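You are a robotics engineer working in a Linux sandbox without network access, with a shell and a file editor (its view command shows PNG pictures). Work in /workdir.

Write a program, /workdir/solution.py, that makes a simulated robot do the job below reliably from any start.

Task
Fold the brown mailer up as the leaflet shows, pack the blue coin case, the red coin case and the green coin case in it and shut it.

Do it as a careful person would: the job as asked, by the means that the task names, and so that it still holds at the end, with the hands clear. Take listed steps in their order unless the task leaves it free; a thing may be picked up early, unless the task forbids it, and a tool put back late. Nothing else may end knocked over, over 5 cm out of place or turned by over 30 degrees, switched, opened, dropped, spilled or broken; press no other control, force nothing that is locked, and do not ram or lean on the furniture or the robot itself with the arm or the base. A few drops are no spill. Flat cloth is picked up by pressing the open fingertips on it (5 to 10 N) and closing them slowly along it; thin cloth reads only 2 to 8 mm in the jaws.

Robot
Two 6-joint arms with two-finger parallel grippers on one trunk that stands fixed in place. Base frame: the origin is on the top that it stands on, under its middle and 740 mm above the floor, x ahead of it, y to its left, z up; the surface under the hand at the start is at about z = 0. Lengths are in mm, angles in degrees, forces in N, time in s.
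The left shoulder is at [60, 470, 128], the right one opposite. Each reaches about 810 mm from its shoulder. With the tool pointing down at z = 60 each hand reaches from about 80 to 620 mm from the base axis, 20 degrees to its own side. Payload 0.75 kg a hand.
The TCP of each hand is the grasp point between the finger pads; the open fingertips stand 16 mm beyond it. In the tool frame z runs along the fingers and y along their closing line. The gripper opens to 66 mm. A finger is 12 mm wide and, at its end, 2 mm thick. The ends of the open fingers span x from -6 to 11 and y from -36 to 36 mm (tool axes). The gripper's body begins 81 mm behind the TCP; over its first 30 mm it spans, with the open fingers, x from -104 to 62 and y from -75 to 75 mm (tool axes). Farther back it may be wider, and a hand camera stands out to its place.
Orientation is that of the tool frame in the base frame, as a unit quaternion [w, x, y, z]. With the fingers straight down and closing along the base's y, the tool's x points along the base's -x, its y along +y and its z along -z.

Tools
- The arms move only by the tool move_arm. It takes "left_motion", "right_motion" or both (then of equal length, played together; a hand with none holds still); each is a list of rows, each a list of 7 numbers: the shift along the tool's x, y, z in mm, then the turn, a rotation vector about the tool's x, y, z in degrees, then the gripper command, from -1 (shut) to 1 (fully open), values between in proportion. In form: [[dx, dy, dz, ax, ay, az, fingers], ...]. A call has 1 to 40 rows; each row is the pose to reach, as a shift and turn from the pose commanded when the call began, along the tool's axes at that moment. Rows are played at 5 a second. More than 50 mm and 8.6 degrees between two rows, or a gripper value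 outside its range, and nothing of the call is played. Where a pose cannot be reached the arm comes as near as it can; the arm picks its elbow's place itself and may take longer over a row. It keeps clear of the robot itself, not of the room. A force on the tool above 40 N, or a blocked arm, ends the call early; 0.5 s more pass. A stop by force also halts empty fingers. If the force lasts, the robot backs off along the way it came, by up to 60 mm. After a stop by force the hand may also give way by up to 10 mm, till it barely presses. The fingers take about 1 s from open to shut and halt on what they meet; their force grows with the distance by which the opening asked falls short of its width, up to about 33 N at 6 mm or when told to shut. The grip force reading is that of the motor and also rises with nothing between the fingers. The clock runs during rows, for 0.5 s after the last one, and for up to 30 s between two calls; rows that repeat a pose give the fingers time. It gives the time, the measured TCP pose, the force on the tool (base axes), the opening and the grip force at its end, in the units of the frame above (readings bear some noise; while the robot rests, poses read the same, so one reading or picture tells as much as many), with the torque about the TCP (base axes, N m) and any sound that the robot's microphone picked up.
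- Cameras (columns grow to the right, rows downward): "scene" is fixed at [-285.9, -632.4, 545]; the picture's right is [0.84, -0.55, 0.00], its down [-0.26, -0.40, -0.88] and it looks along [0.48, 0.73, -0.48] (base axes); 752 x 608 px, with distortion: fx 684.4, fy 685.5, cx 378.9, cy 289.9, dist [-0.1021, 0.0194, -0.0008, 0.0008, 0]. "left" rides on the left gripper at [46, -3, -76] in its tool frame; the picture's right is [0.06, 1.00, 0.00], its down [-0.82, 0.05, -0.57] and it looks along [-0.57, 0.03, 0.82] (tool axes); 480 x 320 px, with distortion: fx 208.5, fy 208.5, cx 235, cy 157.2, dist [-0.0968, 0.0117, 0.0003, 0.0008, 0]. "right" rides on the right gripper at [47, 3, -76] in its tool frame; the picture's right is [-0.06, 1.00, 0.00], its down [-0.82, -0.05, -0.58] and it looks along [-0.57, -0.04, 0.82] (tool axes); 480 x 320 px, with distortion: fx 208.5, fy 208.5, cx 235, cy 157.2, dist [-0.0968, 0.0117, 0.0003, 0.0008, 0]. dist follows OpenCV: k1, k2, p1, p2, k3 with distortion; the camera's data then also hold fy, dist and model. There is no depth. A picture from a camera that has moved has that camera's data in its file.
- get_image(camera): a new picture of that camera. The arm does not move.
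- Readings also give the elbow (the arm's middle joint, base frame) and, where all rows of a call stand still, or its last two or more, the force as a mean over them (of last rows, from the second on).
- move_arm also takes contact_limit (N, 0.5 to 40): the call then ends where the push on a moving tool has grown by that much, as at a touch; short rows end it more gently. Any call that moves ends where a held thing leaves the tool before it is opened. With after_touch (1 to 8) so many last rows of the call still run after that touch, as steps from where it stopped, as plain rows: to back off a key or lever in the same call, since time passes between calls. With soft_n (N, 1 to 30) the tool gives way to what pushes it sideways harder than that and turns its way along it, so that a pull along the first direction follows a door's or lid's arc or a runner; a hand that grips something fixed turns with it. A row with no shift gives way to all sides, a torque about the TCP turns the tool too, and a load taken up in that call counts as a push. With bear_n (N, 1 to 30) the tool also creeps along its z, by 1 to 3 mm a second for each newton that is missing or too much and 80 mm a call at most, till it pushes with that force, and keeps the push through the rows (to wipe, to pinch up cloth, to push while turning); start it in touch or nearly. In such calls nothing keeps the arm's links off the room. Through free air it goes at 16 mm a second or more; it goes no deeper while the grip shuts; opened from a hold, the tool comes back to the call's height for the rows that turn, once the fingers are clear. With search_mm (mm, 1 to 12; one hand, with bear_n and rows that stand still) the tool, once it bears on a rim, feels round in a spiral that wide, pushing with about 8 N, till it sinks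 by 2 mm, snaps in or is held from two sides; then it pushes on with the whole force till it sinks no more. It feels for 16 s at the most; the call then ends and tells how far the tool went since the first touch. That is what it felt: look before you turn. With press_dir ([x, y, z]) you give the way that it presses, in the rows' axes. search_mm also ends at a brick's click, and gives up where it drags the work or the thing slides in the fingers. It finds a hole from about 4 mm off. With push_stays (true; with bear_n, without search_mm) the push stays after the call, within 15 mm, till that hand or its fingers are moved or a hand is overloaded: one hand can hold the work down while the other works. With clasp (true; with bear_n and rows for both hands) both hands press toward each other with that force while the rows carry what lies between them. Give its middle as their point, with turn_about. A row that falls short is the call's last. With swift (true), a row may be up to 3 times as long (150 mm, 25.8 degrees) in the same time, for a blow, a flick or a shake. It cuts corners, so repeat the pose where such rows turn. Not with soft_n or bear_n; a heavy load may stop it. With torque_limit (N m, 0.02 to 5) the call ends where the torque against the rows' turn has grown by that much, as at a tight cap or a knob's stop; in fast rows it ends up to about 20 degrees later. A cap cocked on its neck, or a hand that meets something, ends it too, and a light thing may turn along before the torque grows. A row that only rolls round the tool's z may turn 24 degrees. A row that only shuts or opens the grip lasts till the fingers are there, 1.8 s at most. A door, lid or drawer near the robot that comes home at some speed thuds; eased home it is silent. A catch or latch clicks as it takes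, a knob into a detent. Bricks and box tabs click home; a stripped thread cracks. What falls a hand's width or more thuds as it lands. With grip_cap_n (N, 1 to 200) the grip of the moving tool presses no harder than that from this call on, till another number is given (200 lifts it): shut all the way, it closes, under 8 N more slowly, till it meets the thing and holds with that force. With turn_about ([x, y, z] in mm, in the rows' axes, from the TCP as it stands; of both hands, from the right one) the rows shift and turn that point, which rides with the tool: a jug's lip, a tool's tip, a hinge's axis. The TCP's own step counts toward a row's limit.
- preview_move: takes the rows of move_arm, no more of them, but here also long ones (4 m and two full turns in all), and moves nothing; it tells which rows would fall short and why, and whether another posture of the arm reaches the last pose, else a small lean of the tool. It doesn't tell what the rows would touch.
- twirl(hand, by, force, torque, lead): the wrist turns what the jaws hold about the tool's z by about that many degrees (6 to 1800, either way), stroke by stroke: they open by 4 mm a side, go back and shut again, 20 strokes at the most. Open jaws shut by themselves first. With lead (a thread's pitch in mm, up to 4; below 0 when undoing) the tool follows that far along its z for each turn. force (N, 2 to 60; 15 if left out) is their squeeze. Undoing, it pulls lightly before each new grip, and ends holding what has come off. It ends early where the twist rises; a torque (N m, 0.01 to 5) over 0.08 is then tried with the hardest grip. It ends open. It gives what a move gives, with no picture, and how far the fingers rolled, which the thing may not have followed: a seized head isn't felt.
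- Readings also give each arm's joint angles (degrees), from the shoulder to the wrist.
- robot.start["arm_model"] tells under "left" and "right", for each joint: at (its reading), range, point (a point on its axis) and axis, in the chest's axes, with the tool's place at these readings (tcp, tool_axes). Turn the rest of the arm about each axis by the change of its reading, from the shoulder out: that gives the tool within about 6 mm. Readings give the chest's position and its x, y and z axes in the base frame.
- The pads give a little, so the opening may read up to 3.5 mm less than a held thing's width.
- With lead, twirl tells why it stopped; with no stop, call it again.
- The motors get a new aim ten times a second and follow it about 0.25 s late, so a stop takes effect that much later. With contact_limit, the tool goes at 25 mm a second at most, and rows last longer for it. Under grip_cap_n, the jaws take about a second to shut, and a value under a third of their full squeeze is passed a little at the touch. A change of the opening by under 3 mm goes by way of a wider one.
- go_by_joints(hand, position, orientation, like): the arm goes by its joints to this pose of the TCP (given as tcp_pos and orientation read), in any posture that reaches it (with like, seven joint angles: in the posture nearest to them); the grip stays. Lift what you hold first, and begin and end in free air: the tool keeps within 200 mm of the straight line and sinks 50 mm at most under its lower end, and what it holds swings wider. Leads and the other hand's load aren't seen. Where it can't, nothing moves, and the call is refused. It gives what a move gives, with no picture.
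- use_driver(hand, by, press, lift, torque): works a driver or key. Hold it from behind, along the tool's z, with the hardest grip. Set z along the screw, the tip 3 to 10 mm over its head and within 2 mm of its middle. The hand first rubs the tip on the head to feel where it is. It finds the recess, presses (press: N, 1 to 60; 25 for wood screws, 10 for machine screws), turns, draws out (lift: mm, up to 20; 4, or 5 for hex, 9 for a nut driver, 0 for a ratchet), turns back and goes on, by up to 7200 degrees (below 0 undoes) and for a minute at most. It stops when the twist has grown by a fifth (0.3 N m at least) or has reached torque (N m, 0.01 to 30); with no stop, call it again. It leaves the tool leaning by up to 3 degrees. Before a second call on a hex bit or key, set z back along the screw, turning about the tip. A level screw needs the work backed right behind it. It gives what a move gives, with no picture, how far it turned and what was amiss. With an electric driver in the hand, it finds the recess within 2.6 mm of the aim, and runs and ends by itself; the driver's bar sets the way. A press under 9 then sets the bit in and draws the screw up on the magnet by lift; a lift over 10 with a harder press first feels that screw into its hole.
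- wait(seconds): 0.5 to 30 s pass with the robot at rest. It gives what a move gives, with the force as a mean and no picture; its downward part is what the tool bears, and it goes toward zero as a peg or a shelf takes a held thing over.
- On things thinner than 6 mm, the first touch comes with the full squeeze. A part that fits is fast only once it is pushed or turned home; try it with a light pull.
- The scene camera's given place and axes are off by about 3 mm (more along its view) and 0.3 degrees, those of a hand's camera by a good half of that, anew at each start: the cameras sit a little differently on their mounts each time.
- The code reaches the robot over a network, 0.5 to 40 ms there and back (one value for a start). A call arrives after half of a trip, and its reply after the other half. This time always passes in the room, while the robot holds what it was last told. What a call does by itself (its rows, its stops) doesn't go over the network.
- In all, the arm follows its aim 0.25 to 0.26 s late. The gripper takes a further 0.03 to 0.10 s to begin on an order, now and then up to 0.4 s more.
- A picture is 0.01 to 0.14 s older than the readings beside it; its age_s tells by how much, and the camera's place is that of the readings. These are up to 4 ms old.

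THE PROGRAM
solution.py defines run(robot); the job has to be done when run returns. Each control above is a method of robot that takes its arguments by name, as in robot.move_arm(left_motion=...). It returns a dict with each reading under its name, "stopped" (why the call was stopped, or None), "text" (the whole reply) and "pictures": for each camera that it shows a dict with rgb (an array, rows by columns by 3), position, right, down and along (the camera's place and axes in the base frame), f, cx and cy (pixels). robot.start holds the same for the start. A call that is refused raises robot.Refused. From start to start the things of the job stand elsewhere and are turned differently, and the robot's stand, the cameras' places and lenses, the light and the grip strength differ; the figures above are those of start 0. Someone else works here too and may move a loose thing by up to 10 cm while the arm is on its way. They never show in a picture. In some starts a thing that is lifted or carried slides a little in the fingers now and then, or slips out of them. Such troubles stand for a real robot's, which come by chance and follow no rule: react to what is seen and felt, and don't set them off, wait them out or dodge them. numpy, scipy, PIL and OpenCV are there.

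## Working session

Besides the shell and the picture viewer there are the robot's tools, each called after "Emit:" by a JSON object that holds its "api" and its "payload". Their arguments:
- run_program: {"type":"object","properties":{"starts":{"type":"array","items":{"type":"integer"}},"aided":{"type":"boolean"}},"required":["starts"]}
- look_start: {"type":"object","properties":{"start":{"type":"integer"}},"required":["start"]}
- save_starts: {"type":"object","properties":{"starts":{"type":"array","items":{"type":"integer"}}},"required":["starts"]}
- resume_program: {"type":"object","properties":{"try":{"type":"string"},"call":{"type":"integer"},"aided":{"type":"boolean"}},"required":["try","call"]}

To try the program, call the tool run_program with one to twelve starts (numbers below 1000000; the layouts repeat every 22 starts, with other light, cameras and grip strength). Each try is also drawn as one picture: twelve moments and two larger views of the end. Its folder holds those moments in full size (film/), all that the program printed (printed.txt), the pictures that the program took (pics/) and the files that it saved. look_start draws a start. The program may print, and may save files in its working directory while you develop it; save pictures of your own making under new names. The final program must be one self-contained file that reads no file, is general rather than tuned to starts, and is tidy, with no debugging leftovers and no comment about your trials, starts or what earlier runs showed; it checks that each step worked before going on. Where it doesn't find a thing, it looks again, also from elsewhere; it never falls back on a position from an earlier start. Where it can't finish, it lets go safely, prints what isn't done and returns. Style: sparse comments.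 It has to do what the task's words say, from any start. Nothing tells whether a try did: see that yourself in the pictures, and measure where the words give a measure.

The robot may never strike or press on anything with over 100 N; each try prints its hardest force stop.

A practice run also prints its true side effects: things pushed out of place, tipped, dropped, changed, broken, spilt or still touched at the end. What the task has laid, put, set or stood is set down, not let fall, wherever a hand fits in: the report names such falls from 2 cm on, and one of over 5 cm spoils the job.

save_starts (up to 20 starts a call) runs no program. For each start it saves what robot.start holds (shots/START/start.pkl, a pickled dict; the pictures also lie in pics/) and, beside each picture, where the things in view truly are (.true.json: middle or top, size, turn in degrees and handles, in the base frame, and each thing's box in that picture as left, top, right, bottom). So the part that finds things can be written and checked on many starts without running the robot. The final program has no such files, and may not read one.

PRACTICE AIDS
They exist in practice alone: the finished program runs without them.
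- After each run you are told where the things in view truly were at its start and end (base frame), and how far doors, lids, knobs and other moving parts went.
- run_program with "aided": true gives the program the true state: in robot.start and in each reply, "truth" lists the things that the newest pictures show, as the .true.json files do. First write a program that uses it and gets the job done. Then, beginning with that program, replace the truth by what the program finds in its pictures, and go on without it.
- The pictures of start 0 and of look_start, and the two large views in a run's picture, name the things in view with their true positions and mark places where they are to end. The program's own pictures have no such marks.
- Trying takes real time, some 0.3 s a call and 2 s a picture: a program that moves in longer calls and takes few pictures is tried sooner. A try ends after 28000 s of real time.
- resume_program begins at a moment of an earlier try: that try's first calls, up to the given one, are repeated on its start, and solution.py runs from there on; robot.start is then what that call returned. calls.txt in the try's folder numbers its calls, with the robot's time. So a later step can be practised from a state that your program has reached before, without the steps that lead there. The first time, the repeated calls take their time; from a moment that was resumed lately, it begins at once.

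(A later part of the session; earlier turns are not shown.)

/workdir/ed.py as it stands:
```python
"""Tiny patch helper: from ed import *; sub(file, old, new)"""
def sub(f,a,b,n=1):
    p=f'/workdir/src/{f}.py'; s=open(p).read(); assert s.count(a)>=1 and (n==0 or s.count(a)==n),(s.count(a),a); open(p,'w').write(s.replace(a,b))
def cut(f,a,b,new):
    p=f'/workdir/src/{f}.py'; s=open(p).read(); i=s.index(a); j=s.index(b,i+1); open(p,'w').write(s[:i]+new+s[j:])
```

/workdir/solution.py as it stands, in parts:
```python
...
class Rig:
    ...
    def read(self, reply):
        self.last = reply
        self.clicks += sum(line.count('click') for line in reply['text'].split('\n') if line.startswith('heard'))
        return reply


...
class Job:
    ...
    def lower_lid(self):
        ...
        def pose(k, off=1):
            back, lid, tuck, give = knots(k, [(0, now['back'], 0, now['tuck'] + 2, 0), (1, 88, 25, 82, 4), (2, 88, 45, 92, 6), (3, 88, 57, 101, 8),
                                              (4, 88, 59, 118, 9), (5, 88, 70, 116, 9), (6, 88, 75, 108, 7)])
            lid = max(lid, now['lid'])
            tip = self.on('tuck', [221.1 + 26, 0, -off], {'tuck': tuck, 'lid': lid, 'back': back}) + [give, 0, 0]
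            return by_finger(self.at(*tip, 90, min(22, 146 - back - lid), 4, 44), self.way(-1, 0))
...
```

```bash
cd /workdir; sed -n 326,560p src/job.py
```

```text
    def push_cloth_back(self):
        """Pushes back any part of the cloth that reaches into the room that the folding needs."""
        L, limit = self.left, 355
        grid = plane(np.arange(250, limit + 12, 3.), np.arange(20, 380, 3.), 3)
        for _ in range(5):
            _, cam = self.view_cloth()
            red = grid[cv2.erode(np.uint8(sample(cam, coloured(cam.rgb, 'red'), grid) > .5), np.ones((5, 5))) > 0]
            self.robot.say(f'[{self.robot.n}]   cloth', len(red), red[np.argmin(red[:, 0])] if len(red) else '')  # dev
            if not len(red) or red[:, 0].min() > limit: return
            nearest = red[np.argmin(red[:, 0])]
            x, y, _ = red[np.linalg.norm(red - nearest, axis=1) < 22].mean(0)
            press = reaching(L, spot(x, y, 2, 90, -3, -10, 0))
            self.hold(L, press, raised(press, 50), force=8)
            L.follow([reaching(L, L.moved(dx=limit + 42 - x))], step=12)
            self.let_go(L)
            L.travel(L.moved(dz=60))

    def lay_out(self):
        """Slides the blank till its front wall juts over the table's edge. Gives where along it a finger can get under."""
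        L = self.left
        def hook(): return 27 * np.sign(self.place[2] - 8)
        def off(): return np.array([self.table_edge - 26 - self.at(-112, hook(), 0, 0)[0], 205 + max(self.place[2], 0) - self.place[1]])
        def press(z, gap): return self.at(20, np.clip(225 - self.place[1], -45, 10), z, 0, -8, 8, gap)
        L.travel(self.at(130, 0, 150, 70, -15, 0, 66), press(110, 66))
        self.look(L, moved=6)
        if (np.abs(off()) < [6, 10]).all(): return hook()
        self.hold(L, press(CARD, 0), force=10)
        for _ in range(6):
            move, start = off(), L.pose[:2]
            if (np.abs(move) < [5, 10]).all():
                self.let_go(L)
                return hook()
            L.drag(move)
            self.tracker.x[:2] += L.pose[:2] - start
            self.look(L, moved=3 + .08 * np.linalg.norm(move))
        raise Stuck('the blank did not slide to the edge of the table')

    # Front and back wall

    @staticmethod
    def edge_poses(pose):
        """pose makes a hand's pose from the way out of a crease, the height, the outward lean and the opening.
        Gives the way out, and the pose that puts the outer finger's tip at a distance and angle from the crease."""
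        out = pose(201, 0, 0, 0)[:3] - pose(200, 0, 0, 0)[:3]
        def arc(r, angle, lean, gap):
            c, s = cs(angle)
            return by_finger(pose(r * c + 1.2 * s, 1.5 + r * s - 1.2 * c, lean, gap), out)
        return out, arc

    def front_wall(self):
        L, R = self.left, self.right
        if not self.begin(65, {'front': 83}): return
        hook, start = self.lay_out(), max(16, self.angles['front'] - 10)
        def pose(a, z, lean, gap): return self.at(-55.5 - a, hook, z, 90, -lean, 0, gap)
        out, arc = self.edge_poses(pose)
        def below(inward): return by_finger(pose(56.5 - inward, -14, 50, 50), out)
        def behind(angle): return arc(43.5, angle, *knots(angle, [(16, 42, 50), (30, 36, 50), (70, 30, 34), (90, 30, 26)]))
        flat = self.angles['front'] < 20
        L.travel(*[] if flat else [L.moved(dz=70)], self.at(-40, -10, 60 if flat else 90, 45, -20, 0, 50), raised(below(-16), 45) if flat else backed(behind(start), 50))
        base = self.at(22, -32, CARD, -170 - self.place[2], *(rz(-self.place[2])[:2, :2] @ [25, -33]))
        self.hold(R, base, backed(base, 150), backed(base, 45))
        self.look(R, L, moved=3)
        if flat: L.follow([below(-16), below(12), arc(43.5, 0, 50, 50), behind(start)], step=9)
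        self.note('begun', L)  # dev
        L.follow([behind(a) for a in span(start, 148, 6)], step=7)
        self.dwell(6)
        self.note('front held', L)  # dev
        L.follow([behind(a) for a in span(148, 81, 8)], step=10)
        L.travel(self.at(-70, -10, 85, 90, -15, 0, 34))
        self.expect(3, {('front ear', 1): -3, ('front ear', -1): -3})
        self.check(L, R)
        self.let_go(R)
        R.travel(backed(R.aim, 50), spot(215, 20, 90, -150, 10, -32, 0))

    def to_back_station(self):
        L, front = self.left, self.angles['front']
        def grip(): return self.at(self.on('front', [-84, 0, 1.5], {})[0] + 2, 45, 30, 90, 0, 0, 34)
        L.travel(raised(grip(), 42))
        self.look(L)
        L.follow([grip()], step=14)
        self.pinch(L, L.aim, .7, 5)
        self.expect(2, {'front': 89})
        self.carry(L, 'back wall', 0, 22)
        self.look(L)
        self.expect(3, {'front': front})

    def crease_back(self):
        """Rocks the base up about the back crease, which leaves the lid standing off the table."""
        L, R = self.left, self.right
        hold = (-160, 8, -41)
        self.hold(R, self.at(84, -58, CARD, *hold), self.at(90, -95, 45, *hold))
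        hand, crease = L.aim.copy(), self.at(55.5, 0, 0, 0)[:3]
        def tilted(a): return np.r_[crease + rot(self.way(0, 1), a) @ (hand[:3] - crease), hand[3], hand[4:6] + self.way(.6 * a, 0)[:2], hand[6:]]
        L.follow([tilted(a) for a in span(0, 30, 4)], step=12)
        self.note('top', R)  # dev
        L.follow([tilted(a) for a in span(30, 8, 4)], step=14)
        self.let_go(R)
        R.travel(self.at(40, -165, 60, *hold))
        L.follow([tilted(a) for a in span(8, 0, 4)], step=14)
        self.expect(3, {'back': 7})

    def let_front_go(self):
        L = self.left
        L.follow([opened(L.aim, 25)])
        L.travel(raised(L.aim, 55))

    def hold_flap(self):
        """Holds the blank down by its right flap, which springs up from the table."""
        R, hold = self.right, (-180, 8, -36)
        if R.bearing: return
        pose = self.at(-5, -150, CARD, *hold)
        R.travel(self.at(10, -160, 55, *hold), raised(pose, 22))
        R.follow([pose], step=6)
        R.bear(CARD, 20)

    def back_wall(self):
        L, R = self.left, self.right
        if not self.begin(60, {'back': 80}): return
        self.to_back_station()
        if self.angles['back'] < 12: self.crease_back()
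        self.let_front_go()
        def pose(a, z, lean, gap): return self.at(55.5 + a, np.interp(a, [-150, 100], [0, -35]), z, 90, lean, np.interp(a, [-100, 200], [18, -6]), gap)
        _, arc = self.edge_poses(pose)
        def behind(a, r=None):
            reach, lean, gap = knots(a, [(30, 200, 38, 50), (70, 200, 30, 34), (90, 200, 25, 26), (150, 203, -10, 26)])
            return arc(r or reach, a, lean, gap)
        def rise(): return self.angles['back'] + .7 * self.angles['lid']
        up = max(0, rise() - 12)
        L.travel(*[self.at(0, 20, 250, 90, 0, 0, 30)] * bool(up), self.at(110, 20, 135 + 2.5 * up, 90, 0, 0, 30), arc(230, 20 + up, 25, 50))
        self.hold_flap()
        self.look(L, R, moved=3)
        if rise() < 4: raise Stuck('the lid did not rise off the table')
        L.follow([behind(12 + up, 230), behind(4 + up, 228), behind(4 + up, 203), behind(12 + up)], step=9)
        self.note('under', L)  # dev
        L.follow([behind(a) for a in span(12 + up, 45 + up, 5)], step=14)
        self.note('lid rising', L)  # dev
        L.follow([behind(a) for a in span(45 + up, 153, 5)], step=18)
        self.dwell(6)
        L.follow([behind(a) for a in span(153, 82, 5)], step=25)
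        L.travel(L.moved(dz=40))
        self.expect(3, {'lid': 9, 'tuck': 1.5, ('back ear', 1): -2, ('back ear', -1): -2})
        self.check(L, R)

    def press_back(self):
        """Overbends the back crease from behind the lid, so that the wall stands upright."""
        L, R = self.left, self.right
        self.back_wall()
        self.begin(79, {'back': 87})
        if self.astray('back wall') and not R.bearing:
            self.to_back_station()
            self.let_front_go()
            L.travel(self.at(-30, 20, 250, 90, 0, 0, 0))
        self.hold_flap()
        def behind(angle, off=1, force=0.):
            c, s = cs(angle)
            x = self.at(*self.on('lid', [145, -15, -off], {'back': angle}), 90, max(136 - angle, -8), 0, 0)
            return loaded(x, force * self.way(-s, 0, c))
        L.travel(self.at(130, -15, 235, 90, 25, 0, 0), behind(self.angles['back'], 45))
        self.look(L, R)
        now = self.angles['back']
        L.follow([behind(now)] + [behind(a, force=2.5) for a in span(now + 10, 153, 6)], step=12)
        self.dwell(6)
        self.note('back held', R)  # dev
        L.follow([behind(a) for a in span(153, 80, 6)], step=14)
        L.travel(behind(80, 45), self.at(130, -15, 235, 90, 25, 0, 0))
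        self.expect(3, {'front': 80, ('back ear', 1): -10, ('back ear', -1): -10})
        self.check(L, R)
        self.let_go(R)
        R.travel(self.at(10, -190, 60, -180, 8, -36), self.at(10, -190, 100, -180, 8, -36), spot(280, -20, 110, -150, 10, -32, 0))
        L.travel(self.at(100, 30, 250, 90, 10, 0, 34))

    # Ears and side walls

    def hold_front(self):
        L, R = self.left, self.right
        if L.bearing: return
        R.swing(self.at(60, 230, 110, 60, -5, 48, 0, -1, place=STATIONS['right back ear']))
        L.travel(self.at(-10, 50, 250, 90, 0, 0, 34), self.at(-70, 60, 170, 90, -10, 10, 34))
        L.swing(self.at(-62, 60, 130, -90, -6, 25, 50))
        self.look(L, moved=3)
        def pose(u): return self.at(u, 54, 30, -90, -1.5, 29, 50)
        L.travel(raised(pose(-62.5), 50))
        L.follow([pose(-62.5)], step=14)
        self.pinch(L, pose(-56.5), .7, 5)
        self.expect(2, {'front': 87})

    def hold_for_right_side(self):
        L, R = self.left, self.right
        if L.bearing and not self.astray('right wall', 20): return
        self.hold_front()
        R.travel(self.at(0, 175, 80, 40, -15, 35, 30, -1, place=STATIONS['right back ear']))
        self.carry(L, 'right wall')
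        self.look(R)

    def hold_for_left_side(self):
        L, R = self.left, self.right
        if R.bearing: return
        self.let_wall_go(L)
        L.travel(self.at(-40, 130, 110, -45, -15, 30, 34), self.at(-10, 190, 100, 0, -10, 35, 0))
        self.take_side(R)
        self.carry(R, 'left wall')

    def ear(self, arm, name, side, cams):
        back = name == 'back ear'
        leans = np.c_[(0, 90, 162), cams, [(-8, 53), (-25, 35), (-36, 9)] if back else [(-9, 38), (-16, 37), (6, 31)]]
        def pose(angle, r=38, off=5):
            tip = self.on((name, 1), [78 if back else -84, 89.8 + r, -off], {(name, 1): angle})
            return self.at(*tip, *knots(angle, leans), 0, side)
        start = min(self.angles[name, side], -8)
        arm.travel(*[] if back else [self.at(-20, 165, 85, .7 * cams[0], -15, 30, 0, side)], pose(start, 85, 13))
        self.look(arm)
        arm.follow([pose(start, 38, 13)] + [pose(a) for a in span(start + 8, 162, 10)], step=11)
        self.dwell(3)
        self.note(name + ' held', arm)  # dev
        if back and side < 0: self.expect(7, {'back': self.angles['back'] - 10})
        arm.follow([pose(a) for a in span(162, 75, 10)], step=12)
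        arm.travel(pose(60, 85), *[] if back else [self.at(-10, 200, 75, .8 * cams[0], -4, 45, 60, side)])
        self.check(arm)

    def right_back_ear(self):
        if not self.begin(65, {('back ear', -1): 88}): return
        self.hold_front()
        self.carry(self.left, 'right back ear')
        self.ear(self.right, 'back ear', -1, (60, 28, 2))

    def straighten_back(self):
        """Folding the first ear leans the back wall out; this stands it up again by that ear."""
        R = self.right
        self.begin(79, {'back': 84})
        self.hold_for_right_side()
        def pose(angle, gap):
            return self.at(*self.on(('back ear', 1), [55.5 + 26, 89.8 + 33, 1.5], {'back': angle, ('back ear', 1): 88}), 0, 17 - .55 * angle, 3, gap, -1)
        now = max(self.angles['back'], 65)
        if now > 85: return
```

```bash
cd /workdir; sed -n 560,755p src/job.py; head -40 solution.py
```

```text
        if now > 85: return
        R.travel(reaching(R, backed(pose(now, 36), 45)))
        R.follow([pose(now, 36)], step=12)
        self.pinch(R, R.aim, .7, 5)
        R.follow([loaded(pose(a, 0), [0, 0, -4]) for a in span(now, 91, 4)], step=5, turn=4)
        self.note('ear down', R)  # dev
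        R.follow([pose(89, 30), pose(89, 30)])
        R.travel(backed(R.aim, 55))
        self.check(R)

    def right_front_ear(self):
        if not self.begin(65, {('front ear', -1): 88}): return
        self.hold_for_right_side()
        self.ear(self.right, 'front ear', -1, (55, 65, 75))

    def left_back_ear(self):
        if not self.begin(65, {('back ear', 1): 88}): return
        self.hold_for_left_side()
        self.left.travel(self.at(40, 205, 80, 4, -8, 48, 0))
        self.ear(self.left, 'back ear', 1, (4, 4, 5))

    def left_front_ear(self):
        if not self.begin(65, {('front ear', 1): 88}): return
        self.hold_for_left_side()
        self.ear(self.left, 'front ear', 1, (5, 0, -5))

    def roll_wall(self, arm, holder, u, lean, skew):
        """Raises a side flap and rolls it over the ears."""
        side = SIDE[arm.hand]
        outer, top, inner = ((name, side) for name in ('outer', 'top', 'inner'))
        now = [self.angles[name] for name in (outer, top, inner)]
        flat, begun = sum(now) < 25, min(sum(now), 145)
        stages = [(0, 0, 0, 0) if flat else (begun, *now), *[(90, 90, 0, 0)] * int(begun < 80), (160, 90, 55, 15), (200, 90, 80, 30), (270, 90, 90, 90)]
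        def pose(turn, lv, gap, finger=1, r=38, force=0., off=0):
            angles = dict(zip([('outer', 1), ('top', 1), ('inner', 1)], knots(turn, stages)))
            cam, lu = np.interp(turn, [0, 90], [skew, .4 * skew]), np.interp(turn, [0, 90, 168, 200, 260], [-4, lean, lean - 8, lean - 8, lean])
            x = self.at(*self.on(('inner', 1), [u, 158.2 + r, -off], angles), cam * (lv > 0), lu, lv, gap, side)
            c, s = cs(turn)
            return loaded(by_finger(x, finger * self.way(0, side)), force * self.way(0, -side * s * (finger > 0), c))
        def behind(turn, **where):
            lv, gap, force = knots(turn, [(4, 45, 60, 0), (45, 36, 50, 1), (90, 30, 30, 1.5), (110, 30, 30, 2.5), (168, 32, 28, 3)])
            return pose(turn, lv, gap, force=force, **where)
        def astride(turn):
            v = (pose(turn, 0, 0)[:3] - self.at(0, 0, 0, 0)[:3]) @ self.way(0, side)
            return pose(turn, 0, np.interp(turn, [187, 215, 245], [114, 102, 97]) - v, -1, force=3)
        def raise_flap():
            arm.travel(raised(pose(0, 45, 60, r=70), 45))
            self.look(arm)
            down, pivot, roll = holder.aim.copy(), self.at(0, -93, 0, 0, side=side)[:3], 5.5 * side
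            holder.follow([spot(*pivot + rot(self.way(1, 0), roll) @ (down[:3] - pivot) + [0, 0, 3], down[3], *down[4:6] + self.way(0, -roll)[:2], 0)], step=10, turn=2)
            arm.follow([raised(pose(0, 45, 60, r=70), 8)], step=12)
            arm.follow([raised(pose(0, 45, 60), 8)], step=10)
            holder.follow([down], step=10, turn=2)
            self.expect(3, {outer: 7, top: 4, inner: 3})
            self.look(arm, moved=2)
            arm.follow([behind(t) for t in span(6, 90, 6)], step=12)
            self.expect(3, {outer: 83, top: 7, inner: 6})
            self.look(arm, holder, guesses=([], [(ANGLE[outer], 5, 6)]))
            if self.angles[outer] < 60: raise Stuck('the flap did not come up')
            self.note('flap up')  # dev
        if now[1] + now[2] > 30:
            # A flap that has sprung back half rolled is pushed by the inner finger, while the outer one backs the wall.
            arm.travel(raised(pose(begun, 30, 52, -1, off=25), 50))
            arm.follow([pose(begun, 30, 52, -1, off=25)] + [pose(t, 30, 52, -1, 34, 2) for t in span(begun, 195, 10)], step=8)
            self.note('rolled', arm)  # dev
            arm.follow([astride(215), astride(225)], step=7, turn=4)
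        else:
            if flat:
                raise_flap()
            else:
                arm.travel(behind(begun, r=95, off=10))
                arm.follow([behind(begun, off=10)])
            arm.follow([behind(t) for t in span(90 if flat else begun, 168, 10)], step=8)
            self.note('rolled', arm)  # dev
            arm.follow([pose(168, 28, 0, force=3), pose(168, 0, 0, force=3), astride(170), astride(170)], step=8)
            self.note('astride', arm)  # dev
            arm.follow([astride(t) for t in span(170, 225, 8)], step=7)
        self.note('half down', arm)  # dev
        if np.linalg.norm(arm.miss) > 14: raise Stuck('the inner wall does not go down')

    def side_wall(self, arm, holder, u, lean, skew):
        """Rolls a side wall, then squeezes it and rocks the hand, which lifts the tabs over the floor and sinks them in their slots."""
        side = SIDE[arm.hand]
        def pose(v, z, lv, gap, down=0):
            return loaded(by_finger(self.at(u, v, z, 0, lean, lv, gap, side), self.way(0, -side)), [0, 0, -down])
        def shut(lv, down): return opened(pose(84.9, 24, lv, 10 + .6 * max(-lv, 0), down), 0)
        above, astride = self.at(u - 12, 89.9, 80, 0, lean, 0, 34, side), self.at(u, 89.9, 26, 0, lean, 0, 34, side)
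        if self.begin(80, {('outer', side): 90, ('top', side): 80, ('inner', side): 100}):
            self.clicks_due = self.rig.clicks + 2
            self.roll_wall(arm, holder, u, lean, skew)
            arm.follow([pose(66, 28, -6, 38), pose(75, 24.5, -9, 29), pose(84.9, 24, -9, 15.5, 3)], step=5)
        else:
            arm.travel(above)
            arm.follow([pose(84.9, 32, 0, 20)])
            self.pinch(arm, pose(84.9, 32, 0, 10), 5, 13)
        self.bent = True
        arm.follow([shut(-9, 6)] * 3)
        self.note('squeezed', arm)  # dev
        for more in 2, 4, 6, 8:
            if self.rig.clicks >= self.clicks_due: break
            arm.follow([shut(3, 4)], turn=3)
            arm.follow([shut(-12 - min(more, 6 - 2 * side), 8 + more)], turn=3)
        self.note('rocked', arm)  # dev
        if self.rig.clicks < self.clicks_due: raise Stuck('the tabs did not click in')
        arm.follow([loaded(opened(arm.aim, 24), [0, 0, 0])] * 2)
        arm.follow([astride])
        arm.travel(above)
        self.expect(2, {('back ear', side): 90, ('front ear', side): 90})
        self.check(arm)

    def right_wall(self):
        self.hold_for_right_side()
        self.side_wall(self.right, self.left, -10, -12, 44)

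    def left_wall(self):
        self.hold_for_left_side()
        self.side_wall(self.left, self.right, -12, -10, 0)
        self.left.travel(self.at(-10, 130, 130, 0, -8, 0, 34), PARK['left'])

    # Packing

    def to_packing(self):
        L, R = self.left, self.right
        if R.bearing or self.astray('packing'):
            self.take_side(R)
            self.carry(R, 'packing')
            self.let_wall_go(R)
            self.look(R, L)
            R.travel(spot(235, -40, 110, 20, -14, -5))

    def look_inside(self, sought):
        """Notes for each coin case in the box the points of the floor plan that it covers."""
        R, inside = self.right, {}
        plan = plane(np.arange(-46, 47, 2.), np.arange(-78, 79, 2.), CARD + CASE_HEIGHT)
        beside = self.at(-15, -110, 100, -12, -15, 0, 66)
        via = [beside if R.aim[2] > 60 else np.r_[R.aim[:2], 80, R.aim[3:]]]
        for v in 5, -30:
            R.travel(*via, self.at(0, v, 84, 0, -15, 0, 66))
            cam, via = self.tracker.placed(self.look(R)), []
            grid, glare = self.placed(plan), cam.rgb.min(2) > 190
            card = np.median(sample(cam, cam.rgb, grid)[np.abs(plan[..., 1]) > 62], 0)
            for colour in self.carried:
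                points = plan[sample(cam, coloured(cam.rgb / card * card[0] * CARD_TINT[colour], colour) & ~glare, grid) > .5][:, :2]
                if len(points) > 50: inside[colour] = points
            self.robot.say('      inside', {c: len(p) for c, p in inside.items()})  # dev
            if sought in inside: break
        self.inside = inside
        R.travel(beside)

    def seek_case(self, colour):
        R = self.right
        for view in spot(290, -130, 130, 10, 5, 0), spot(290, -260, 130, -10, 5, 0), spot(200, -200, 200, 0, -5, -5), spot(300, 0, 150, 0, 0, -15):
            R.travel(view)
            place = find_case([CaseView(*self.view(name)) for name in ('right', 'scene')], colour, TRAY)
            self.log_case(colour, place)  # dev
            if place is not None: return place
        raise Stuck(f'the {colour} coin case was not found')

    @staticmethod
    def case_grips(colour, place):
        """The grips across a case, first the one that best keeps clear of the pole at the origin and of the arm's own shoulder."""
        x, y, yaw = place
        home = SHOULDER['right'][:2]
        azimuth = np.degrees(np.arctan2(y - home[1], x - home[0]))
        def room(pose):
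            body = np.array([[a, b, c] for a, c in ((62, -90), (-110, -108), (-110, -160), (0, -96)) for b in np.linspace(-62, 62, 5)])
            at = (body @ held(*pose[3:6]).T + pose[:3])[:, :2]
            return min(np.hypot(*at.T).min() - 23, np.hypot(*(at - home).T).min() - 125, 45)
        options = []
        for turn in range(0, 360, 90 if CASES[colour][0] == CASES[colour][1] else 180):
            along = (yaw + turn - azimuth) % 360 - 360
            cam = azimuth + np.clip(along, -345, -15)
            pose = leaning(x, y, TRAY + 3, cam)
            options.append((room(pose) - abs(cam - 60) / 30 - 2 * abs(cam - azimuth - along), pose))
        return [pose for _, pose in sorted(options, key=lambda option: -option[0])]

    def straddle(self, colour, place):
        """Lowers the open fingers on either side of a case, looking on the way. Gives the case's place."""
        R, width = self.right, CASES[colour][1]
        for reach, lower in (30, 28), (4, 0):
            view = CaseView(*self.view('right'))
            edges, tint, place = view.fit(colour, TRAY, place[:2], place[2:], reach)
            self.log_case(colour, place, edges, tint)  # dev
            grip = min(self.case_grips(colour, place), key=lambda pose: abs(pose[3] - R.aim[3]))
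            if edges < .55 or tint < -.05 or abs(grip[3] - R.aim[3]) > 40: raise Stuck(f'the {colour} coin case is not where it was')
            if lower: left, right = np.clip(view.room(colour, grip) / 2, 2, 8)
            self.robot.say('      room', left, right)  # dev
            grip = opened(np.r_[grip[:2] + cs(grip[3] + 90) * (left - right) / 2, grip[2:]], width + left + right)
            R.follow([raised(grip, 28), raised(grip, lower)], step=14 if lower else 7)
        return place

    def pick(self, colour):
        """Takes hold of a coin case. Gives the way from there to the side of the box."""
        R, width = self.right, CASES[colour][1]
        def rolled(start, end, z, gap): return [leaning(225, -110, z, cam, gap) for cam in span(*np.clip([start, end], -275, 45), 25)]
        place = self.seek_case(colour)
"""Folds the mailer, packs the three coin cases in it and shuts it.

Lengths are in mm, angles in degrees and forces in N. The mailer is tracked as a hinged model whose
edges are fitted to the pictures; the same fit calibrates the soft arms.
"""
import copy

import cv2
import numpy as np
from scipy.ndimage import gaussian_filter1d
from scipy.spatial.transform import Rotation as Rot


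def rot(axis, deg):
    axis = np.asarray(axis, float)
    return Rot.from_rotvec(axis / np.linalg.norm(axis) * np.radians(deg)).as_matrix()


def ry(d):
    c, s = np.cos(np.radians(d)), np.sin(np.radians(d))
    return np.array([[c, 0, s], [0, 1, 0], [-s, 0, c]])


def rz(d):
    c, s = np.cos(np.radians(d)), np.sin(np.radians(d))
    return np.array([[c, -s, 0], [s, c, 0], [0, 0, 1]])


def q2R(q): return Rot.from_quat([q[1], q[2], q[3], q[0]]).as_matrix()


def R2q(R):
    q = Rot.from_matrix(R).as_quat()
    return [float(q[3]), float(q[0]), float(q[1]), float(q[2])]


def rvec(R): return Rot.from_matrix(R).as_rotvec(degrees=True)


def vec2R(v): return Rot.from_rotvec(v, degrees=True).as_matrix()
```

```bash
cd /workdir; python3 - <<'EOF'
from ed import *
sub('job', "(4, 88, 59, 118, 9), (5, 88, 70, 116, 9), (6, 88, 75, 108, 7)", "(4, 88, 59, 122, 10), (5, 88, 70, 118, 10), (6, 88, 75, 108, 7)")
EOF
./final.py; grep -n "dev\b\|truth\|note(\|\.say(\|open(\|pickle" solution.py; python3 -c "import ast;ast.parse(open('/workdir/solution.py').read())"; cp -r src src_v13; cp solution.py sol_v13.py
```

```text
unused: []
1768 lines; longest 191 ; dev words: ['.log', '.log']
```

Emit:
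{"api": "run_program", "payload": {"starts": [154,155,156,157,158,159,160,161,162,163,164,165]}}

```text
start 154: the program ran to its end; ended at 575 s after 377 calls; force stops 0; side effects: none; picture: runs/079_start154/film.png
truly, at the start (base frame, mm): brown mailer middle [119.0, 211.0, 2.0], turned -69.0 degrees; blue coin case middle [59.0, -206.0, 12.0], turned -114.0 degrees; brown mailer inside top [123.0, 212.0, 3.0], turned -69.0 degrees; red coin case middle [135.0, -245.0, 12.0], turned -122.0 degrees; green coin case middle [211.0, -283.0, 12.0], turned -111.0 degrees; red cloth middle [431.0, 130.0, 10.0], its own corners [[387.0, 323.0, 1.0], [374.0, -63.0, 1.0], [503.0, -63.0, 1.0], [478.0, 325.0, 2.0]], 41% lying open; brown mailer right lid wing middle [313.0, 176.0, 2.0], turned to -0.0 degrees (shut 90.0, open 0.0); brown mailer right back ear middle [238.0, 135.0, 2.0], turned to -0.0 degrees (shut 90.0, open 0.0); brown tray middle [460.0, -230.0, 15.0], turned -90.0 degrees; brown mailer right inner wall middle [187.0, 37.0, 2.0], turned to 0.0 degrees (shut 90.0, open 0.0); brown mailer right wall top middle [176.0, 67.0, 2.0], turned to 0.0 degrees (shut 90.0, open 0.0); brown mailer right outer wall middle [164.0, 97.0, 2.0], turned to -0.0 degrees (shut 90.0, open 0.0); brown mailer lid middle [275.0, 272.0, 2.0], turned to 0.3 degrees (shut 90.0, open 0.0); brown mailer tuck flap middle [349.0, 301.0, 3.0], turned to 0.0 degrees (shut 90.0, open 0.0); brown mailer back wall middle [198.0, 242.0, 2.0], turned to 0.1 degrees (shut 90.0, open 0.0); leaflet middle [628.0, 140.0, 133.0], turned -90.0 degrees
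truly, at the end (base frame, mm): brown mailer middle [200.0, 119.0, 2.0], turned -109.0 degrees; brown mailer back wall middle [253.0, 101.0, 31.0], turned to 88.4 degrees (shut 90.0, open 0.0); brown mailer lid middle [203.0, 118.0, 60.0], turned to 90.9 degrees (shut 90.0, open 0.0); brown mailer right back ear middle [201.0, 24.0, 30.0], turned to 89.5 degrees (shut 90.0, open 0.0); brown mailer right lid wing middle [176.0, 43.0, 39.0], turned to 96.2 degrees (shut 90.0, open 0.0); brown mailer right wall top middle [171.0, 34.0, 60.0], turned to 78.3 degrees (shut 90.0, open 0.0); brown mailer right inner wall middle [172.0, 38.0, 32.0], turned to 100.8 degrees (shut 90.0, open 0.0); brown mailer right outer wall middle [169.0, 31.0, 31.0], turned to 89.6 degrees (shut 90.0, open 0.0); brown mailer left lid wing middle [228.0, 193.0, 39.0], turned to 97.3 degrees (shut 90.0, open 0.0); brown mailer left wall top middle [230.0, 204.0, 60.0], turned to 79.6 degrees (shut 90.0, open 0.0); brown mailer left inner wall middle [229.0, 201.0, 32.0], turned to 99.5 degrees (shut 90.0, open 0.0); brown mailer left outer wall middle [231.0, 208.0, 31.0], turned to 89.6 degrees (shut 90.0, open 0.0); brown mailer tuck flap middle [151.0, 136.0, 35.0], turned to 88.0 degrees (shut 90.0, open 0.0); red cloth middle [443.0, 133.0, 9.0], its own corners [[407.0, 325.0, 1.0], [367.0, -42.0, 1.0], [501.0, -62.0, 1.0], [511.0, 316.0, 2.0]], 43% lying open; brown mailer front wall middle [146.0, 138.0, 30.0], turned to 87.0 degrees (shut 90.0, open 0.0); white push cap middle [350.0, 412.0, 7.0], turned 90.0 degrees
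truly, parts that move: brown mailer right lid wing turns from 90 (shut) to 0 (open) degrees: -0 at the start, -0.1 to 166.6 on the way, 96.2 at the end; brown mailer right back ear turns from 90 (shut) to 0 (open) degrees: -0 at the start, -27.8 to 151.5 on the way, 89.5 at the end; brown mailer right inner wall turns from 90 (shut) to 0 (open) degrees: 0 at the start, 0 to 115.3 on the way, 100.8 at the end; brown mailer right wall top turns from 90 (shut) to 0 (open) degrees: 0 at the start, 0 to 91.4 on the way, 78.3 at the end; brown mailer right outer wall turns from 90 (shut) to 0 (open) degrees: -0 at the start, -0.5 to 90.5 on the way, 89.6 at the end; brown mailer lid turns from 90 (shut) to 0 (open) degrees: 0.3 at the start, -0.1 to 90.9 on the way, 90.9 at the end; brown mailer tuck flap turns from 90 (shut) to 0 (open) degrees: 0 at the start, 0 to 113.4 on the way, 88 at the end; brown mailer back wall turns from 90 (shut) to 0 (open) degrees: 0.1 at the start, 0 to 148 on the way, 88.4 at the end
The mailer is folded, packed and shut.

start 155: the program ran to its end; ended at 562 s after 356 calls; force stops 0; side effects: none; picture: runs/079_start155/film.png
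truly, at the start (base frame, mm): brown mailer middle [56.0, 194.0, 2.0], turned -108.0 degrees; blue coin case middle [169.0, -271.0, 12.0], turned 46.0 degrees; brown mailer inside top [60.0, 193.0, 3.0], turned -108.0 degrees; red coin case middle [111.0, -208.0, 12.0], turned 38.0 degrees; green coin case middle [54.0, -146.0, 12.0], turned 49.0 degrees; brown mailer tuck flap middle [290.0, 117.0, 2.0], turned to -0.0 degrees (shut 90.0, open 0.0); red cloth middle [432.0, 180.0, 10.0], its own corners [[387.0, 373.0, 1.0], [374.0, -13.0, 1.0], [503.0, -13.0, 1.0], [478.0, 375.0, 2.0]], 41% lying open; brown mailer lid middle [215.0, 142.0, 2.0], turned to -0.0 degrees (shut 90.0, open 0.0); brown mailer left lid wing middle [248.0, 240.0, 2.0], turned to 0.0 degrees (shut 90.0, open 0.0); brown mailer right lid wing middle [184.0, 43.0, 2.0], turned to 0.0 degrees (shut 90.0, open 0.0); brown mailer back wall middle [136.0, 168.0, 2.0], turned to -0.0 degrees (shut 90.0, open 0.0); brown mailer left back ear middle [170.0, 277.0, 2.0], turned to 0.0 degrees (shut 90.0, open 0.0); leaflet middle [631.0, 162.0, 133.0], turned -88.0 degrees; brown tray middle [460.0, -180.0, 15.0], turned -90.0 degrees; brown mailer right back ear middle [99.0, 59.0, 2.0], turned to 0.0 degrees (shut 90.0, open 0.0); grey goods tray middle [111.0, -208.0, 6.0], turned 43.0 degrees
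truly, at the end (base frame, mm): brown mailer back wall middle [266.0, 101.0, 31.0], turned to 87.8 degrees (shut 90.0, open 0.0); brown mailer lid middle [216.0, 118.0, 58.0], turned to 93.5 degrees (shut 90.0, open 0.0); brown mailer right back ear middle [215.0, 23.0, 30.0], turned to 89.5 degrees (shut 90.0, open 0.0); brown mailer right lid wing middle [191.0, 42.0, 37.0], turned to 96.7 degrees (shut 90.0, open 0.0); brown mailer right wall top middle [184.0, 33.0, 60.0], turned to 78.2 degrees (shut 90.0, open 0.0); brown mailer right inner wall middle [185.0, 37.0, 32.0], turned to 101.0 degrees (shut 90.0, open 0.0); brown mailer right outer wall middle [183.0, 30.0, 31.0], turned to 89.6 degrees (shut 90.0, open 0.0); brown mailer left lid wing middle [240.0, 193.0, 37.0], turned to 97.8 degrees (shut 90.0, open 0.0); brown mailer left wall top middle [240.0, 205.0, 60.0], turned to 79.4 degrees (shut 90.0, open 0.0); brown mailer left inner wall middle [239.0, 201.0, 32.0], turned to 99.7 degrees (shut 90.0, open 0.0); brown mailer left outer wall middle [241.0, 208.0, 31.0], turned to 89.6 degrees (shut 90.0, open 0.0); brown mailer tuck flap middle [163.0, 135.0, 31.0], turned to 85.6 degrees (shut 90.0, open 0.0); brown mailer front wall middle [158.0, 137.0, 30.0], turned to 88.0 degrees (shut 90.0, open 0.0); red cloth middle [432.0, 180.0, 10.0], its own corners [[387.0, 373.0, 1.0], [374.0, -13.0, 1.0], [503.0, -13.0, 1.0], [478.0, 375.0, 2.0]], 41% lying open; brown tray middle [460.0, -180.0, 15.0], turned -90.0 degrees; leaflet middle [631.0, 162.0, 133.0], turned -88.0 degrees
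truly, parts that move: brown mailer tuck flap turns from 90 (shut) to 0 (open) degrees: -0 at the start, -0 to 112.3 on the way, 85.6 at the end; brown mailer lid turns from 90 (shut) to 0 (open) degrees: -0 at the start, -0 to 93.5 on the way, 93.5 at the end; brown mailer left lid wing turns from 90 (shut) to 0 (open) degrees: 0 at the start, 0 to 169.2 on the way, 97.8 at the end; brown mailer right lid wing turns from 90 (shut) to 0 (open) degrees: 0 at the start, -0.7 to 167.3 on the way, 96.7 at the end; brown mailer back wall turns from 90 (shut) to 0 (open) degrees: -0 at the start, -0 to 148.5 on the way, 87.8 at the end; brown mailer left back ear turns from 90 (shut) to 0 (open) degrees: 0 at the start, -12.1 to 168.2 on the way, 89.7 at the end; brown mailer right back ear turns from 90 (shut) to 0 (open) degrees: 0 at the start, -28.9 to 150.9 on the way, 89.5 at the end; brown mailer left outer wall turns from 90 (shut) to 0 (open) degrees: -0 at the start, -0 to 90.6 on the way, 89.6 at the end
The mailer is folded, packed and shut.

start 156: the program ran to its end; ended at 603 s after 381 calls; force stops 0; side effects: none; picture: runs/079_start156/film.png
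truly, at the start (base frame, mm): brown mailer middle [107.0, 254.0, 2.0], turned -64.0 degrees; blue coin case middle [60.0, -152.0, 12.0], turned -82.0 degrees; red coin case middle [145.0, -145.0, 12.0], turned -90.0 degrees; green coin case middle [230.0, -137.0, 12.0], turned -79.0 degrees; brown mailer right inner wall middle [189.0, 86.0, 2.0], turned to 0.0 degrees (shut 90.0, open 0.0); brown mailer right wall top middle [175.0, 114.0, 2.0], turned to 0.0 degrees (shut 90.0, open 0.0); brown mailer lid middle [258.0, 327.0, 2.0], turned to -0.0 degrees (shut 90.0, open 0.0); brown mailer right lid wing middle [304.0, 234.0, 2.0], turned to 0.0 degrees (shut 90.0, open 0.0); brown mailer tuck flap middle [329.0, 361.0, 2.0], turned to -0.0 degrees (shut 90.0, open 0.0); brown mailer right outer wall middle [161.0, 144.0, 2.0], turned to -0.0 degrees (shut 90.0, open 0.0); brown mailer right back ear middle [232.0, 187.0, 2.0], turned to 0.0 degrees (shut 90.0, open 0.0); grey goods tray middle [145.0, -145.0, 6.0], turned -85.0 degrees; brown mailer back wall middle [183.0, 291.0, 2.0], turned to -0.0 degrees (shut 90.0, open 0.0); brown tray middle [460.0, -130.0, 15.0], turned -90.0 degrees; red cloth middle [432.0, 230.0, 10.0], its own corners [[387.0, 423.0, 1.0], [374.0, 37.0, 1.0], [503.0, 37.0, 1.0], [478.0, 425.0, 2.0]], 41% lying open; brown mailer left lid wing middle [213.0, 420.0, 2.0], turned to 0.0 degrees (shut 90.0, open 0.0)
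truly, at the end (base frame, mm): brown mailer middle [203.0, 126.0, 2.0], turned -110.0 degrees; brown mailer back wall middle [256.0, 107.0, 31.0], turned to 88.4 degrees (shut 90.0, open 0.0); brown mailer lid middle [206.0, 125.0, 58.0], turned to 92.9 degrees (shut 90.0, open 0.0); brown mailer right back ear middle [202.0, 31.0, 30.0], turned to 89.5 degrees (shut 90.0, open 0.0); brown mailer right lid wing middle [179.0, 51.0, 37.0], turned to 97.4 degrees (shut 90.0, open 0.0); brown mailer right wall top middle [172.0, 41.0, 60.0], turned to 79.3 degrees (shut 90.0, open 0.0); brown mailer right inner wall middle [174.0, 45.0, 32.0], turned to 99.9 degrees (shut 90.0, open 0.0); brown mailer right outer wall middle [171.0, 38.0, 31.0], turned to 89.6 degrees (shut 90.0, open 0.0); brown mailer left lid wing middle [233.0, 200.0, 37.0], turned to 96.6 degrees (shut 90.0, open 0.0); brown mailer left wall top middle [234.0, 211.0, 60.0], turned to 80.3 degrees (shut 90.0, open 0.0); brown mailer left inner wall middle [232.0, 208.0, 32.0], turned to 98.9 degrees (shut 90.0, open 0.0); brown mailer left outer wall middle [235.0, 214.0, 31.0], turned to 89.6 degrees (shut 90.0, open 0.0); brown mailer tuck flap middle [155.0, 144.0, 32.0], turned to 86.2 degrees (shut 90.0, open 0.0); brown mailer front wall middle [150.0, 146.0, 30.0], turned to 87.7 degrees (shut 90.0, open 0.0); red cloth middle [432.0, 230.0, 10.0], its own corners [[387.0, 423.0, 1.0], [374.0, 37.0, 1.0], [503.0, 37.0, 1.0], [478.0, 425.0, 2.0]], 41% lying open; brown tray middle [460.0, -130.0, 15.0], turned -90.0 degrees
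truly, parts that move: brown mailer right inner wall turns from 90 (shut) to 0 (open) degrees: 0 at the start, 0 to 118.7 on the way, 99.9 at the end; brown mailer right wall top turns from 90 (shut) to 0 (open) degrees: 0 at the start, 0 to 93.6 on the way, 79.3 at the end; brown mailer lid turns from 90 (shut) to 0 (open) degrees: -0 at the start, -0 to 92.9 on the way, 92.9 at the end; brown mailer right lid wing turns from 90 (shut) to 0 (open) degrees: 0 at the start, 0 to 168.5 on the way, 97.4 at the end; brown mailer tuck flap turns from 90 (shut) to 0 (open) degrees: -0 at the start, -0 to 113.8 on the way, 86.2 at the end; brown mailer right outer wall turns from 90 (shut) to 0 (open) degrees: -0 at the start, -0.1 to 90.5 on the way, 89.6 at the end; brown mailer right back ear turns from 90 (shut) to 0 (open) degrees: 0 at the start, -27.6 to 152.7 on the way, 89.5 at the end; brown mailer back wall turns from 90 (shut) to 0 (open) degrees: -0 at the start, -0.1 to 147.6 on the way, 88.4 at the end
Letting go: the inner wall does not go down.
The mailer is folded, packed and shut.

start 157: the program ran to its end; ended at 567 s after 377 calls; force stops 0; side effects: none; picture: runs/079_start157/film.png
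truly, at the start (base frame, mm): brown mailer middle [122.0, 155.0, 2.0], turned -79.0 degrees; blue coin case middle [20.0, -146.0, 12.0], turned -98.0 degrees; brown mailer inside top [126.0, 156.0, 3.0], turned -79.0 degrees; red coin case middle [104.0, -162.0, 12.0], turned -106.0 degrees; green coin case middle [187.0, -178.0, 12.0], turned -95.0 degrees; brown mailer lid middle [287.0, 188.0, 2.0], turned to 0.6 degrees (shut 90.0, open 0.0); brown mailer tuck flap middle [364.0, 204.0, 3.0], turned to 0.2 degrees (shut 90.0, open 0.0); brown mailer right lid wing middle [308.0, 87.0, 2.0], turned to -0.0 degrees (shut 90.0, open 0.0); red cloth middle [430.0, 131.0, 10.0], its own corners [[372.0, 320.0, 1.0], [375.0, -61.0, 1.0], [502.0, -63.0, 1.0], [478.0, 325.0, 2.0]], 42% lying open; brown mailer back wall middle [205.0, 172.0, 2.0], turned to -0.0 degrees (shut 90.0, open 0.0); brown tray middle [460.0, -230.0, 15.0], turned -90.0 degrees; brown mailer right back ear middle [227.0, 59.0, 2.0], turned to 0.0 degrees (shut 90.0, open 0.0); brown mailer left lid wing middle [267.0, 289.0, 2.0], turned to -0.0 degrees (shut 90.0, open 0.0); brown mailer right inner wall middle [160.0, -28.0, 2.0], turned to -0.0 degrees (shut 90.0, open 0.0); brown mailer right wall top middle [153.0, 3.0, 2.0], turned to -0.0 degrees (shut 90.0, open 0.0); brown mailer left back ear middle [181.0, 283.0, 2.0], turned to 0.0 degrees (shut 90.0, open 0.0)
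truly, at the end (base frame, mm): brown mailer middle [203.0, 117.0, 2.0], turned -110.0 degrees; brown mailer back wall middle [257.0, 98.0, 31.0], turned to 87.8 degrees (shut 90.0, open 0.0); brown mailer lid middle [207.0, 116.0, 59.0], turned to 92.3 degrees (shut 90.0, open 0.0); brown mailer right back ear middle [203.0, 21.0, 30.0], turned to 89.5 degrees (shut 90.0, open 0.0); brown mailer right lid wing middle [179.0, 41.0, 38.0], turned to 97.1 degrees (shut 90.0, open 0.0); brown mailer right wall top middle [173.0, 32.0, 60.0], turned to 76.7 degrees (shut 90.0, open 0.0); brown mailer right inner wall middle [174.0, 36.0, 33.0], turned to 102.4 degrees (shut 90.0, open 0.0); brown mailer right outer wall middle [171.0, 29.0, 31.0], turned to 89.6 degrees (shut 90.0, open 0.0); brown mailer left lid wing middle [233.0, 190.0, 38.0], turned to 98.2 degrees (shut 90.0, open 0.0); brown mailer left wall top middle [234.0, 202.0, 60.0], turned to 78.2 degrees (shut 90.0, open 0.0); brown mailer left inner wall middle [233.0, 198.0, 32.0], turned to 101.0 degrees (shut 90.0, open 0.0); brown mailer left outer wall middle [235.0, 205.0, 31.0], turned to 89.6 degrees (shut 90.0, open 0.0); brown mailer right front ear middle [142.0, 43.0, 30.0], turned to 89.5 degrees (shut 90.0, open 0.0); brown mailer tuck flap middle [155.0, 135.0, 34.0], turned to 86.7 degrees (shut 90.0, open 0.0); red cloth middle [446.0, 134.0, 9.0], its own corners [[377.0, 292.0, 1.0], [356.0, -30.0, 1.0], [500.0, -66.0, 1.0], [491.0, 326.0, 2.0]], 44% lying open; brown mailer front wall middle [150.0, 136.0, 30.0], turned to 87.2 degrees (shut 90.0, open 0.0)
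truly, parts that move: brown mailer lid turns from 90 (shut) to 0 (open) degrees: 0.6 at the start, -0.1 to 92.3 on the way, 92.3 at the end; brown mailer tuck flap turns from 90 (shut) to 0 (open) degrees: 0.2 at the start, -1.2 to 109.9 on the way, 86.7 at the end; brown mailer right lid wing turns from 90 (shut) to 0 (open) degrees: -0 at the start, -0.3 to 168.3 on the way, 97.1 at the end; brown mailer back wall turns from 90 (shut) to 0 (open) degrees: -0 at the start, -0 to 146.9 on the way, 87.8 at the end; brown mailer right back ear turns from 90 (shut) to 0 (open) degrees: 0 at the start, -25 to 156.9 on the way, 89.5 at the end; brown mailer left lid wing turns from 90 (shut) to 0 (open) degrees: -0 at the start, -0.5 to 172 on the way, 98.2 at the end; brown mailer right inner wall turns from 90 (shut) to 0 (open) degrees: -0 at the start, -0 to 118.8 on the way, 102.4 at the end; brown mailer right wall top turns from 90 (shut) to 0 (open) degrees: -0 at the start, -0 to 88.1 on the way, 76.7 at the end
The mailer is folded, packed and shut.

start 158: the program ran to its end; ended at 565 s after 374 calls; force stops 0; side effects: none; picture: runs/079_start158/film.png
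truly, at the start (base frame, mm): brown mailer middle [29.0, 206.0, 2.0], turned -79.0 degrees; blue coin case middle [146.0, -70.0, 12.0], turned -160.0 degrees; brown mailer inside top [33.0, 207.0, 3.0], turned -79.0 degrees; red coin case middle [171.0, -151.0, 12.0], turned -168.0 degrees; green coin case middle [197.0, -232.0, 12.0], turned -157.0 degrees; brown tray middle [460.0, -130.0, 15.0], turned -90.0 degrees; brown mailer tuck flap middle [271.0, 255.0, 2.0], turned to -0.0 degrees (shut 90.0, open 0.0); brown mailer right lid wing middle [215.0, 139.0, 2.0], turned to 0.0 degrees (shut 90.0, open 0.0); brown mailer lid middle [193.0, 240.0, 2.0], turned to -0.0 degrees (shut 90.0, open 0.0); grey goods tray middle [171.0, -151.0, 6.0], turned -163.0 degrees; red cloth middle [432.0, 230.0, 10.0], its own corners [[387.0, 423.0, 1.0], [374.0, 38.0, 1.0], [503.0, 37.0, 1.0], [478.0, 425.0, 2.0]], 41% lying open; brown mailer right back ear middle [133.0, 111.0, 2.0], turned to 0.0 degrees (shut 90.0, open 0.0); brown mailer back wall middle [112.0, 223.0, 2.0], turned to -0.0 degrees (shut 90.0, open 0.0); brown mailer left lid wing middle [174.0, 341.0, 2.0], turned to 0.0 degrees (shut 90.0, open 0.0); brown mailer right inner wall middle [66.0, 23.0, 2.0], turned to 0.0 degrees (shut 90.0, open 0.0); brown mailer left back ear middle [88.0, 335.0, 2.0], turned to 0.0 degrees (shut 90.0, open 0.0)
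truly, at the end (base frame, mm): brown mailer middle [200.0, 124.0, 2.0], turned -108.0 degrees; brown mailer right back ear middle [202.0, 28.0, 30.0], turned to 89.5 degrees (shut 90.0, open 0.0); brown mailer right wall top middle [171.0, 38.0, 60.0], turned to 79.0 degrees (shut 90.0, open 0.0); brown mailer right lid wing middle [179.0, 47.0, 37.0], turned to 96.7 degrees (shut 90.0, open 0.0); brown mailer right outer wall middle [170.0, 35.0, 31.0], turned to 89.6 degrees (shut 90.0, open 0.0); brown mailer right inner wall middle [173.0, 41.0, 32.0], turned to 100.2 degrees (shut 90.0, open 0.0); grey goods tray middle [173.0, -154.0, 6.0], turned -165.0 degrees; brown mailer back wall middle [254.0, 106.0, 31.0], turned to 87.5 degrees (shut 90.0, open 0.0); brown mailer lid middle [204.0, 122.0, 58.0], turned to 94.2 degrees (shut 90.0, open 0.0); brown tray middle [460.0, -130.0, 15.0], turned -90.0 degrees; brown mailer front wall middle [146.0, 141.0, 30.0], turned to 87.0 degrees (shut 90.0, open 0.0); brown mailer left wall top middle [228.0, 209.0, 60.0], turned to 80.1 degrees (shut 90.0, open 0.0); brown mailer tuck flap middle [151.0, 140.0, 31.0], turned to 84.8 degrees (shut 90.0, open 0.0); brown mailer left lid wing middle [228.0, 197.0, 37.0], turned to 98.2 degrees (shut 90.0, open 0.0); brown mailer left inner wall middle [227.0, 206.0, 32.0], turned to 99.0 degrees (shut 90.0, open 0.0); brown mailer left outer wall middle [229.0, 212.0, 31.0], turned to 89.6 degrees (shut 90.0, open 0.0)
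truly, parts that move: brown mailer tuck flap turns from 90 (shut) to 0 (open) degrees: -0 at the start, -0 to 114.8 on the way, 84.8 at the end; brown mailer right lid wing turns from 90 (shut) to 0 (open) degrees: 0 at the start, -0.8 to 168.8 on the way, 96.7 at the end; brown mailer lid turns from 90 (shut) to 0 (open) degrees: -0 at the start, -0 to 94.3 on the way, 94.2 at the end; brown mailer right back ear turns from 90 (shut) to 0 (open) degrees: 0 at the start, -29.5 to 152.6 on the way, 89.5 at the end; brown mailer back wall turns from 90 (shut) to 0 (open) degrees: -0 at the start, -0 to 148.7 on the way, 87.5 at the end; brown mailer left lid wing turns from 90 (shut) to 0 (open) degrees: 0 at the start, 0 to 172 on the way, 98.2 at the end; brown mailer right inner wall turns from 90 (shut) to 0 (open) degrees: 0 at the start, 0 to 115.7 on the way, 100.2 at the end; brown mailer left back ear turns from 90 (shut) to 0 (open) degrees: 0 at the start, -12.5 to 166.4 on the way, 89.7 at the end
The mailer is folded, packed and shut.

start 159: the program ran to its end; ended at 603 s after 387 calls; force stops 0; side effects: none; picture: runs/079_start159/film.png
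truly, at the start (base frame, mm): brown mailer middle [126.0, 250.0, 2.0], turned -86.0 degrees; blue coin case middle [68.0, -147.0, 12.0], turned -85.0 degrees; brown mailer inside top [130.0, 250.0, 3.0], turned -86.0 degrees; red coin case middle [153.0, -144.0, 12.0], turned -93.0 degrees; green coin case middle [238.0, -141.0, 12.0], turned -82.0 degrees; brown mailer right inner wall middle [139.0, 64.0, 2.0], turned to -0.0 degrees (shut 90.0, open 0.0); grey goods tray middle [153.0, -144.0, 6.0], turned -88.0 degrees; brown mailer right back ear middle [217.0, 142.0, 2.0], turned to -0.0 degrees (shut 90.0, open 0.0); brown mailer right lid wing middle [301.0, 159.0, 2.0], turned to -0.0 degrees (shut 90.0, open 0.0); full nickel tube middle [415.0, 463.0, 42.0], turned 90.0 degrees; brown mailer right wall top middle [137.0, 95.0, 2.0], turned to -0.0 degrees (shut 90.0, open 0.0); brown mailer left lid wing middle [286.0, 365.0, 2.0], turned to -0.0 degrees (shut 90.0, open 0.0); brown mailer tuck flap middle [372.0, 268.0, 3.0], turned to 0.1 degrees (shut 90.0, open 0.0); brown mailer right outer wall middle [135.0, 128.0, 2.0], turned to 0.0 degrees (shut 90.0, open 0.0); white push cap middle [350.0, 463.0, 7.0], turned 90.0 degrees; brown mailer lid middle [293.0, 262.0, 2.0], turned to 0.3 degrees (shut 90.0, open 0.0)
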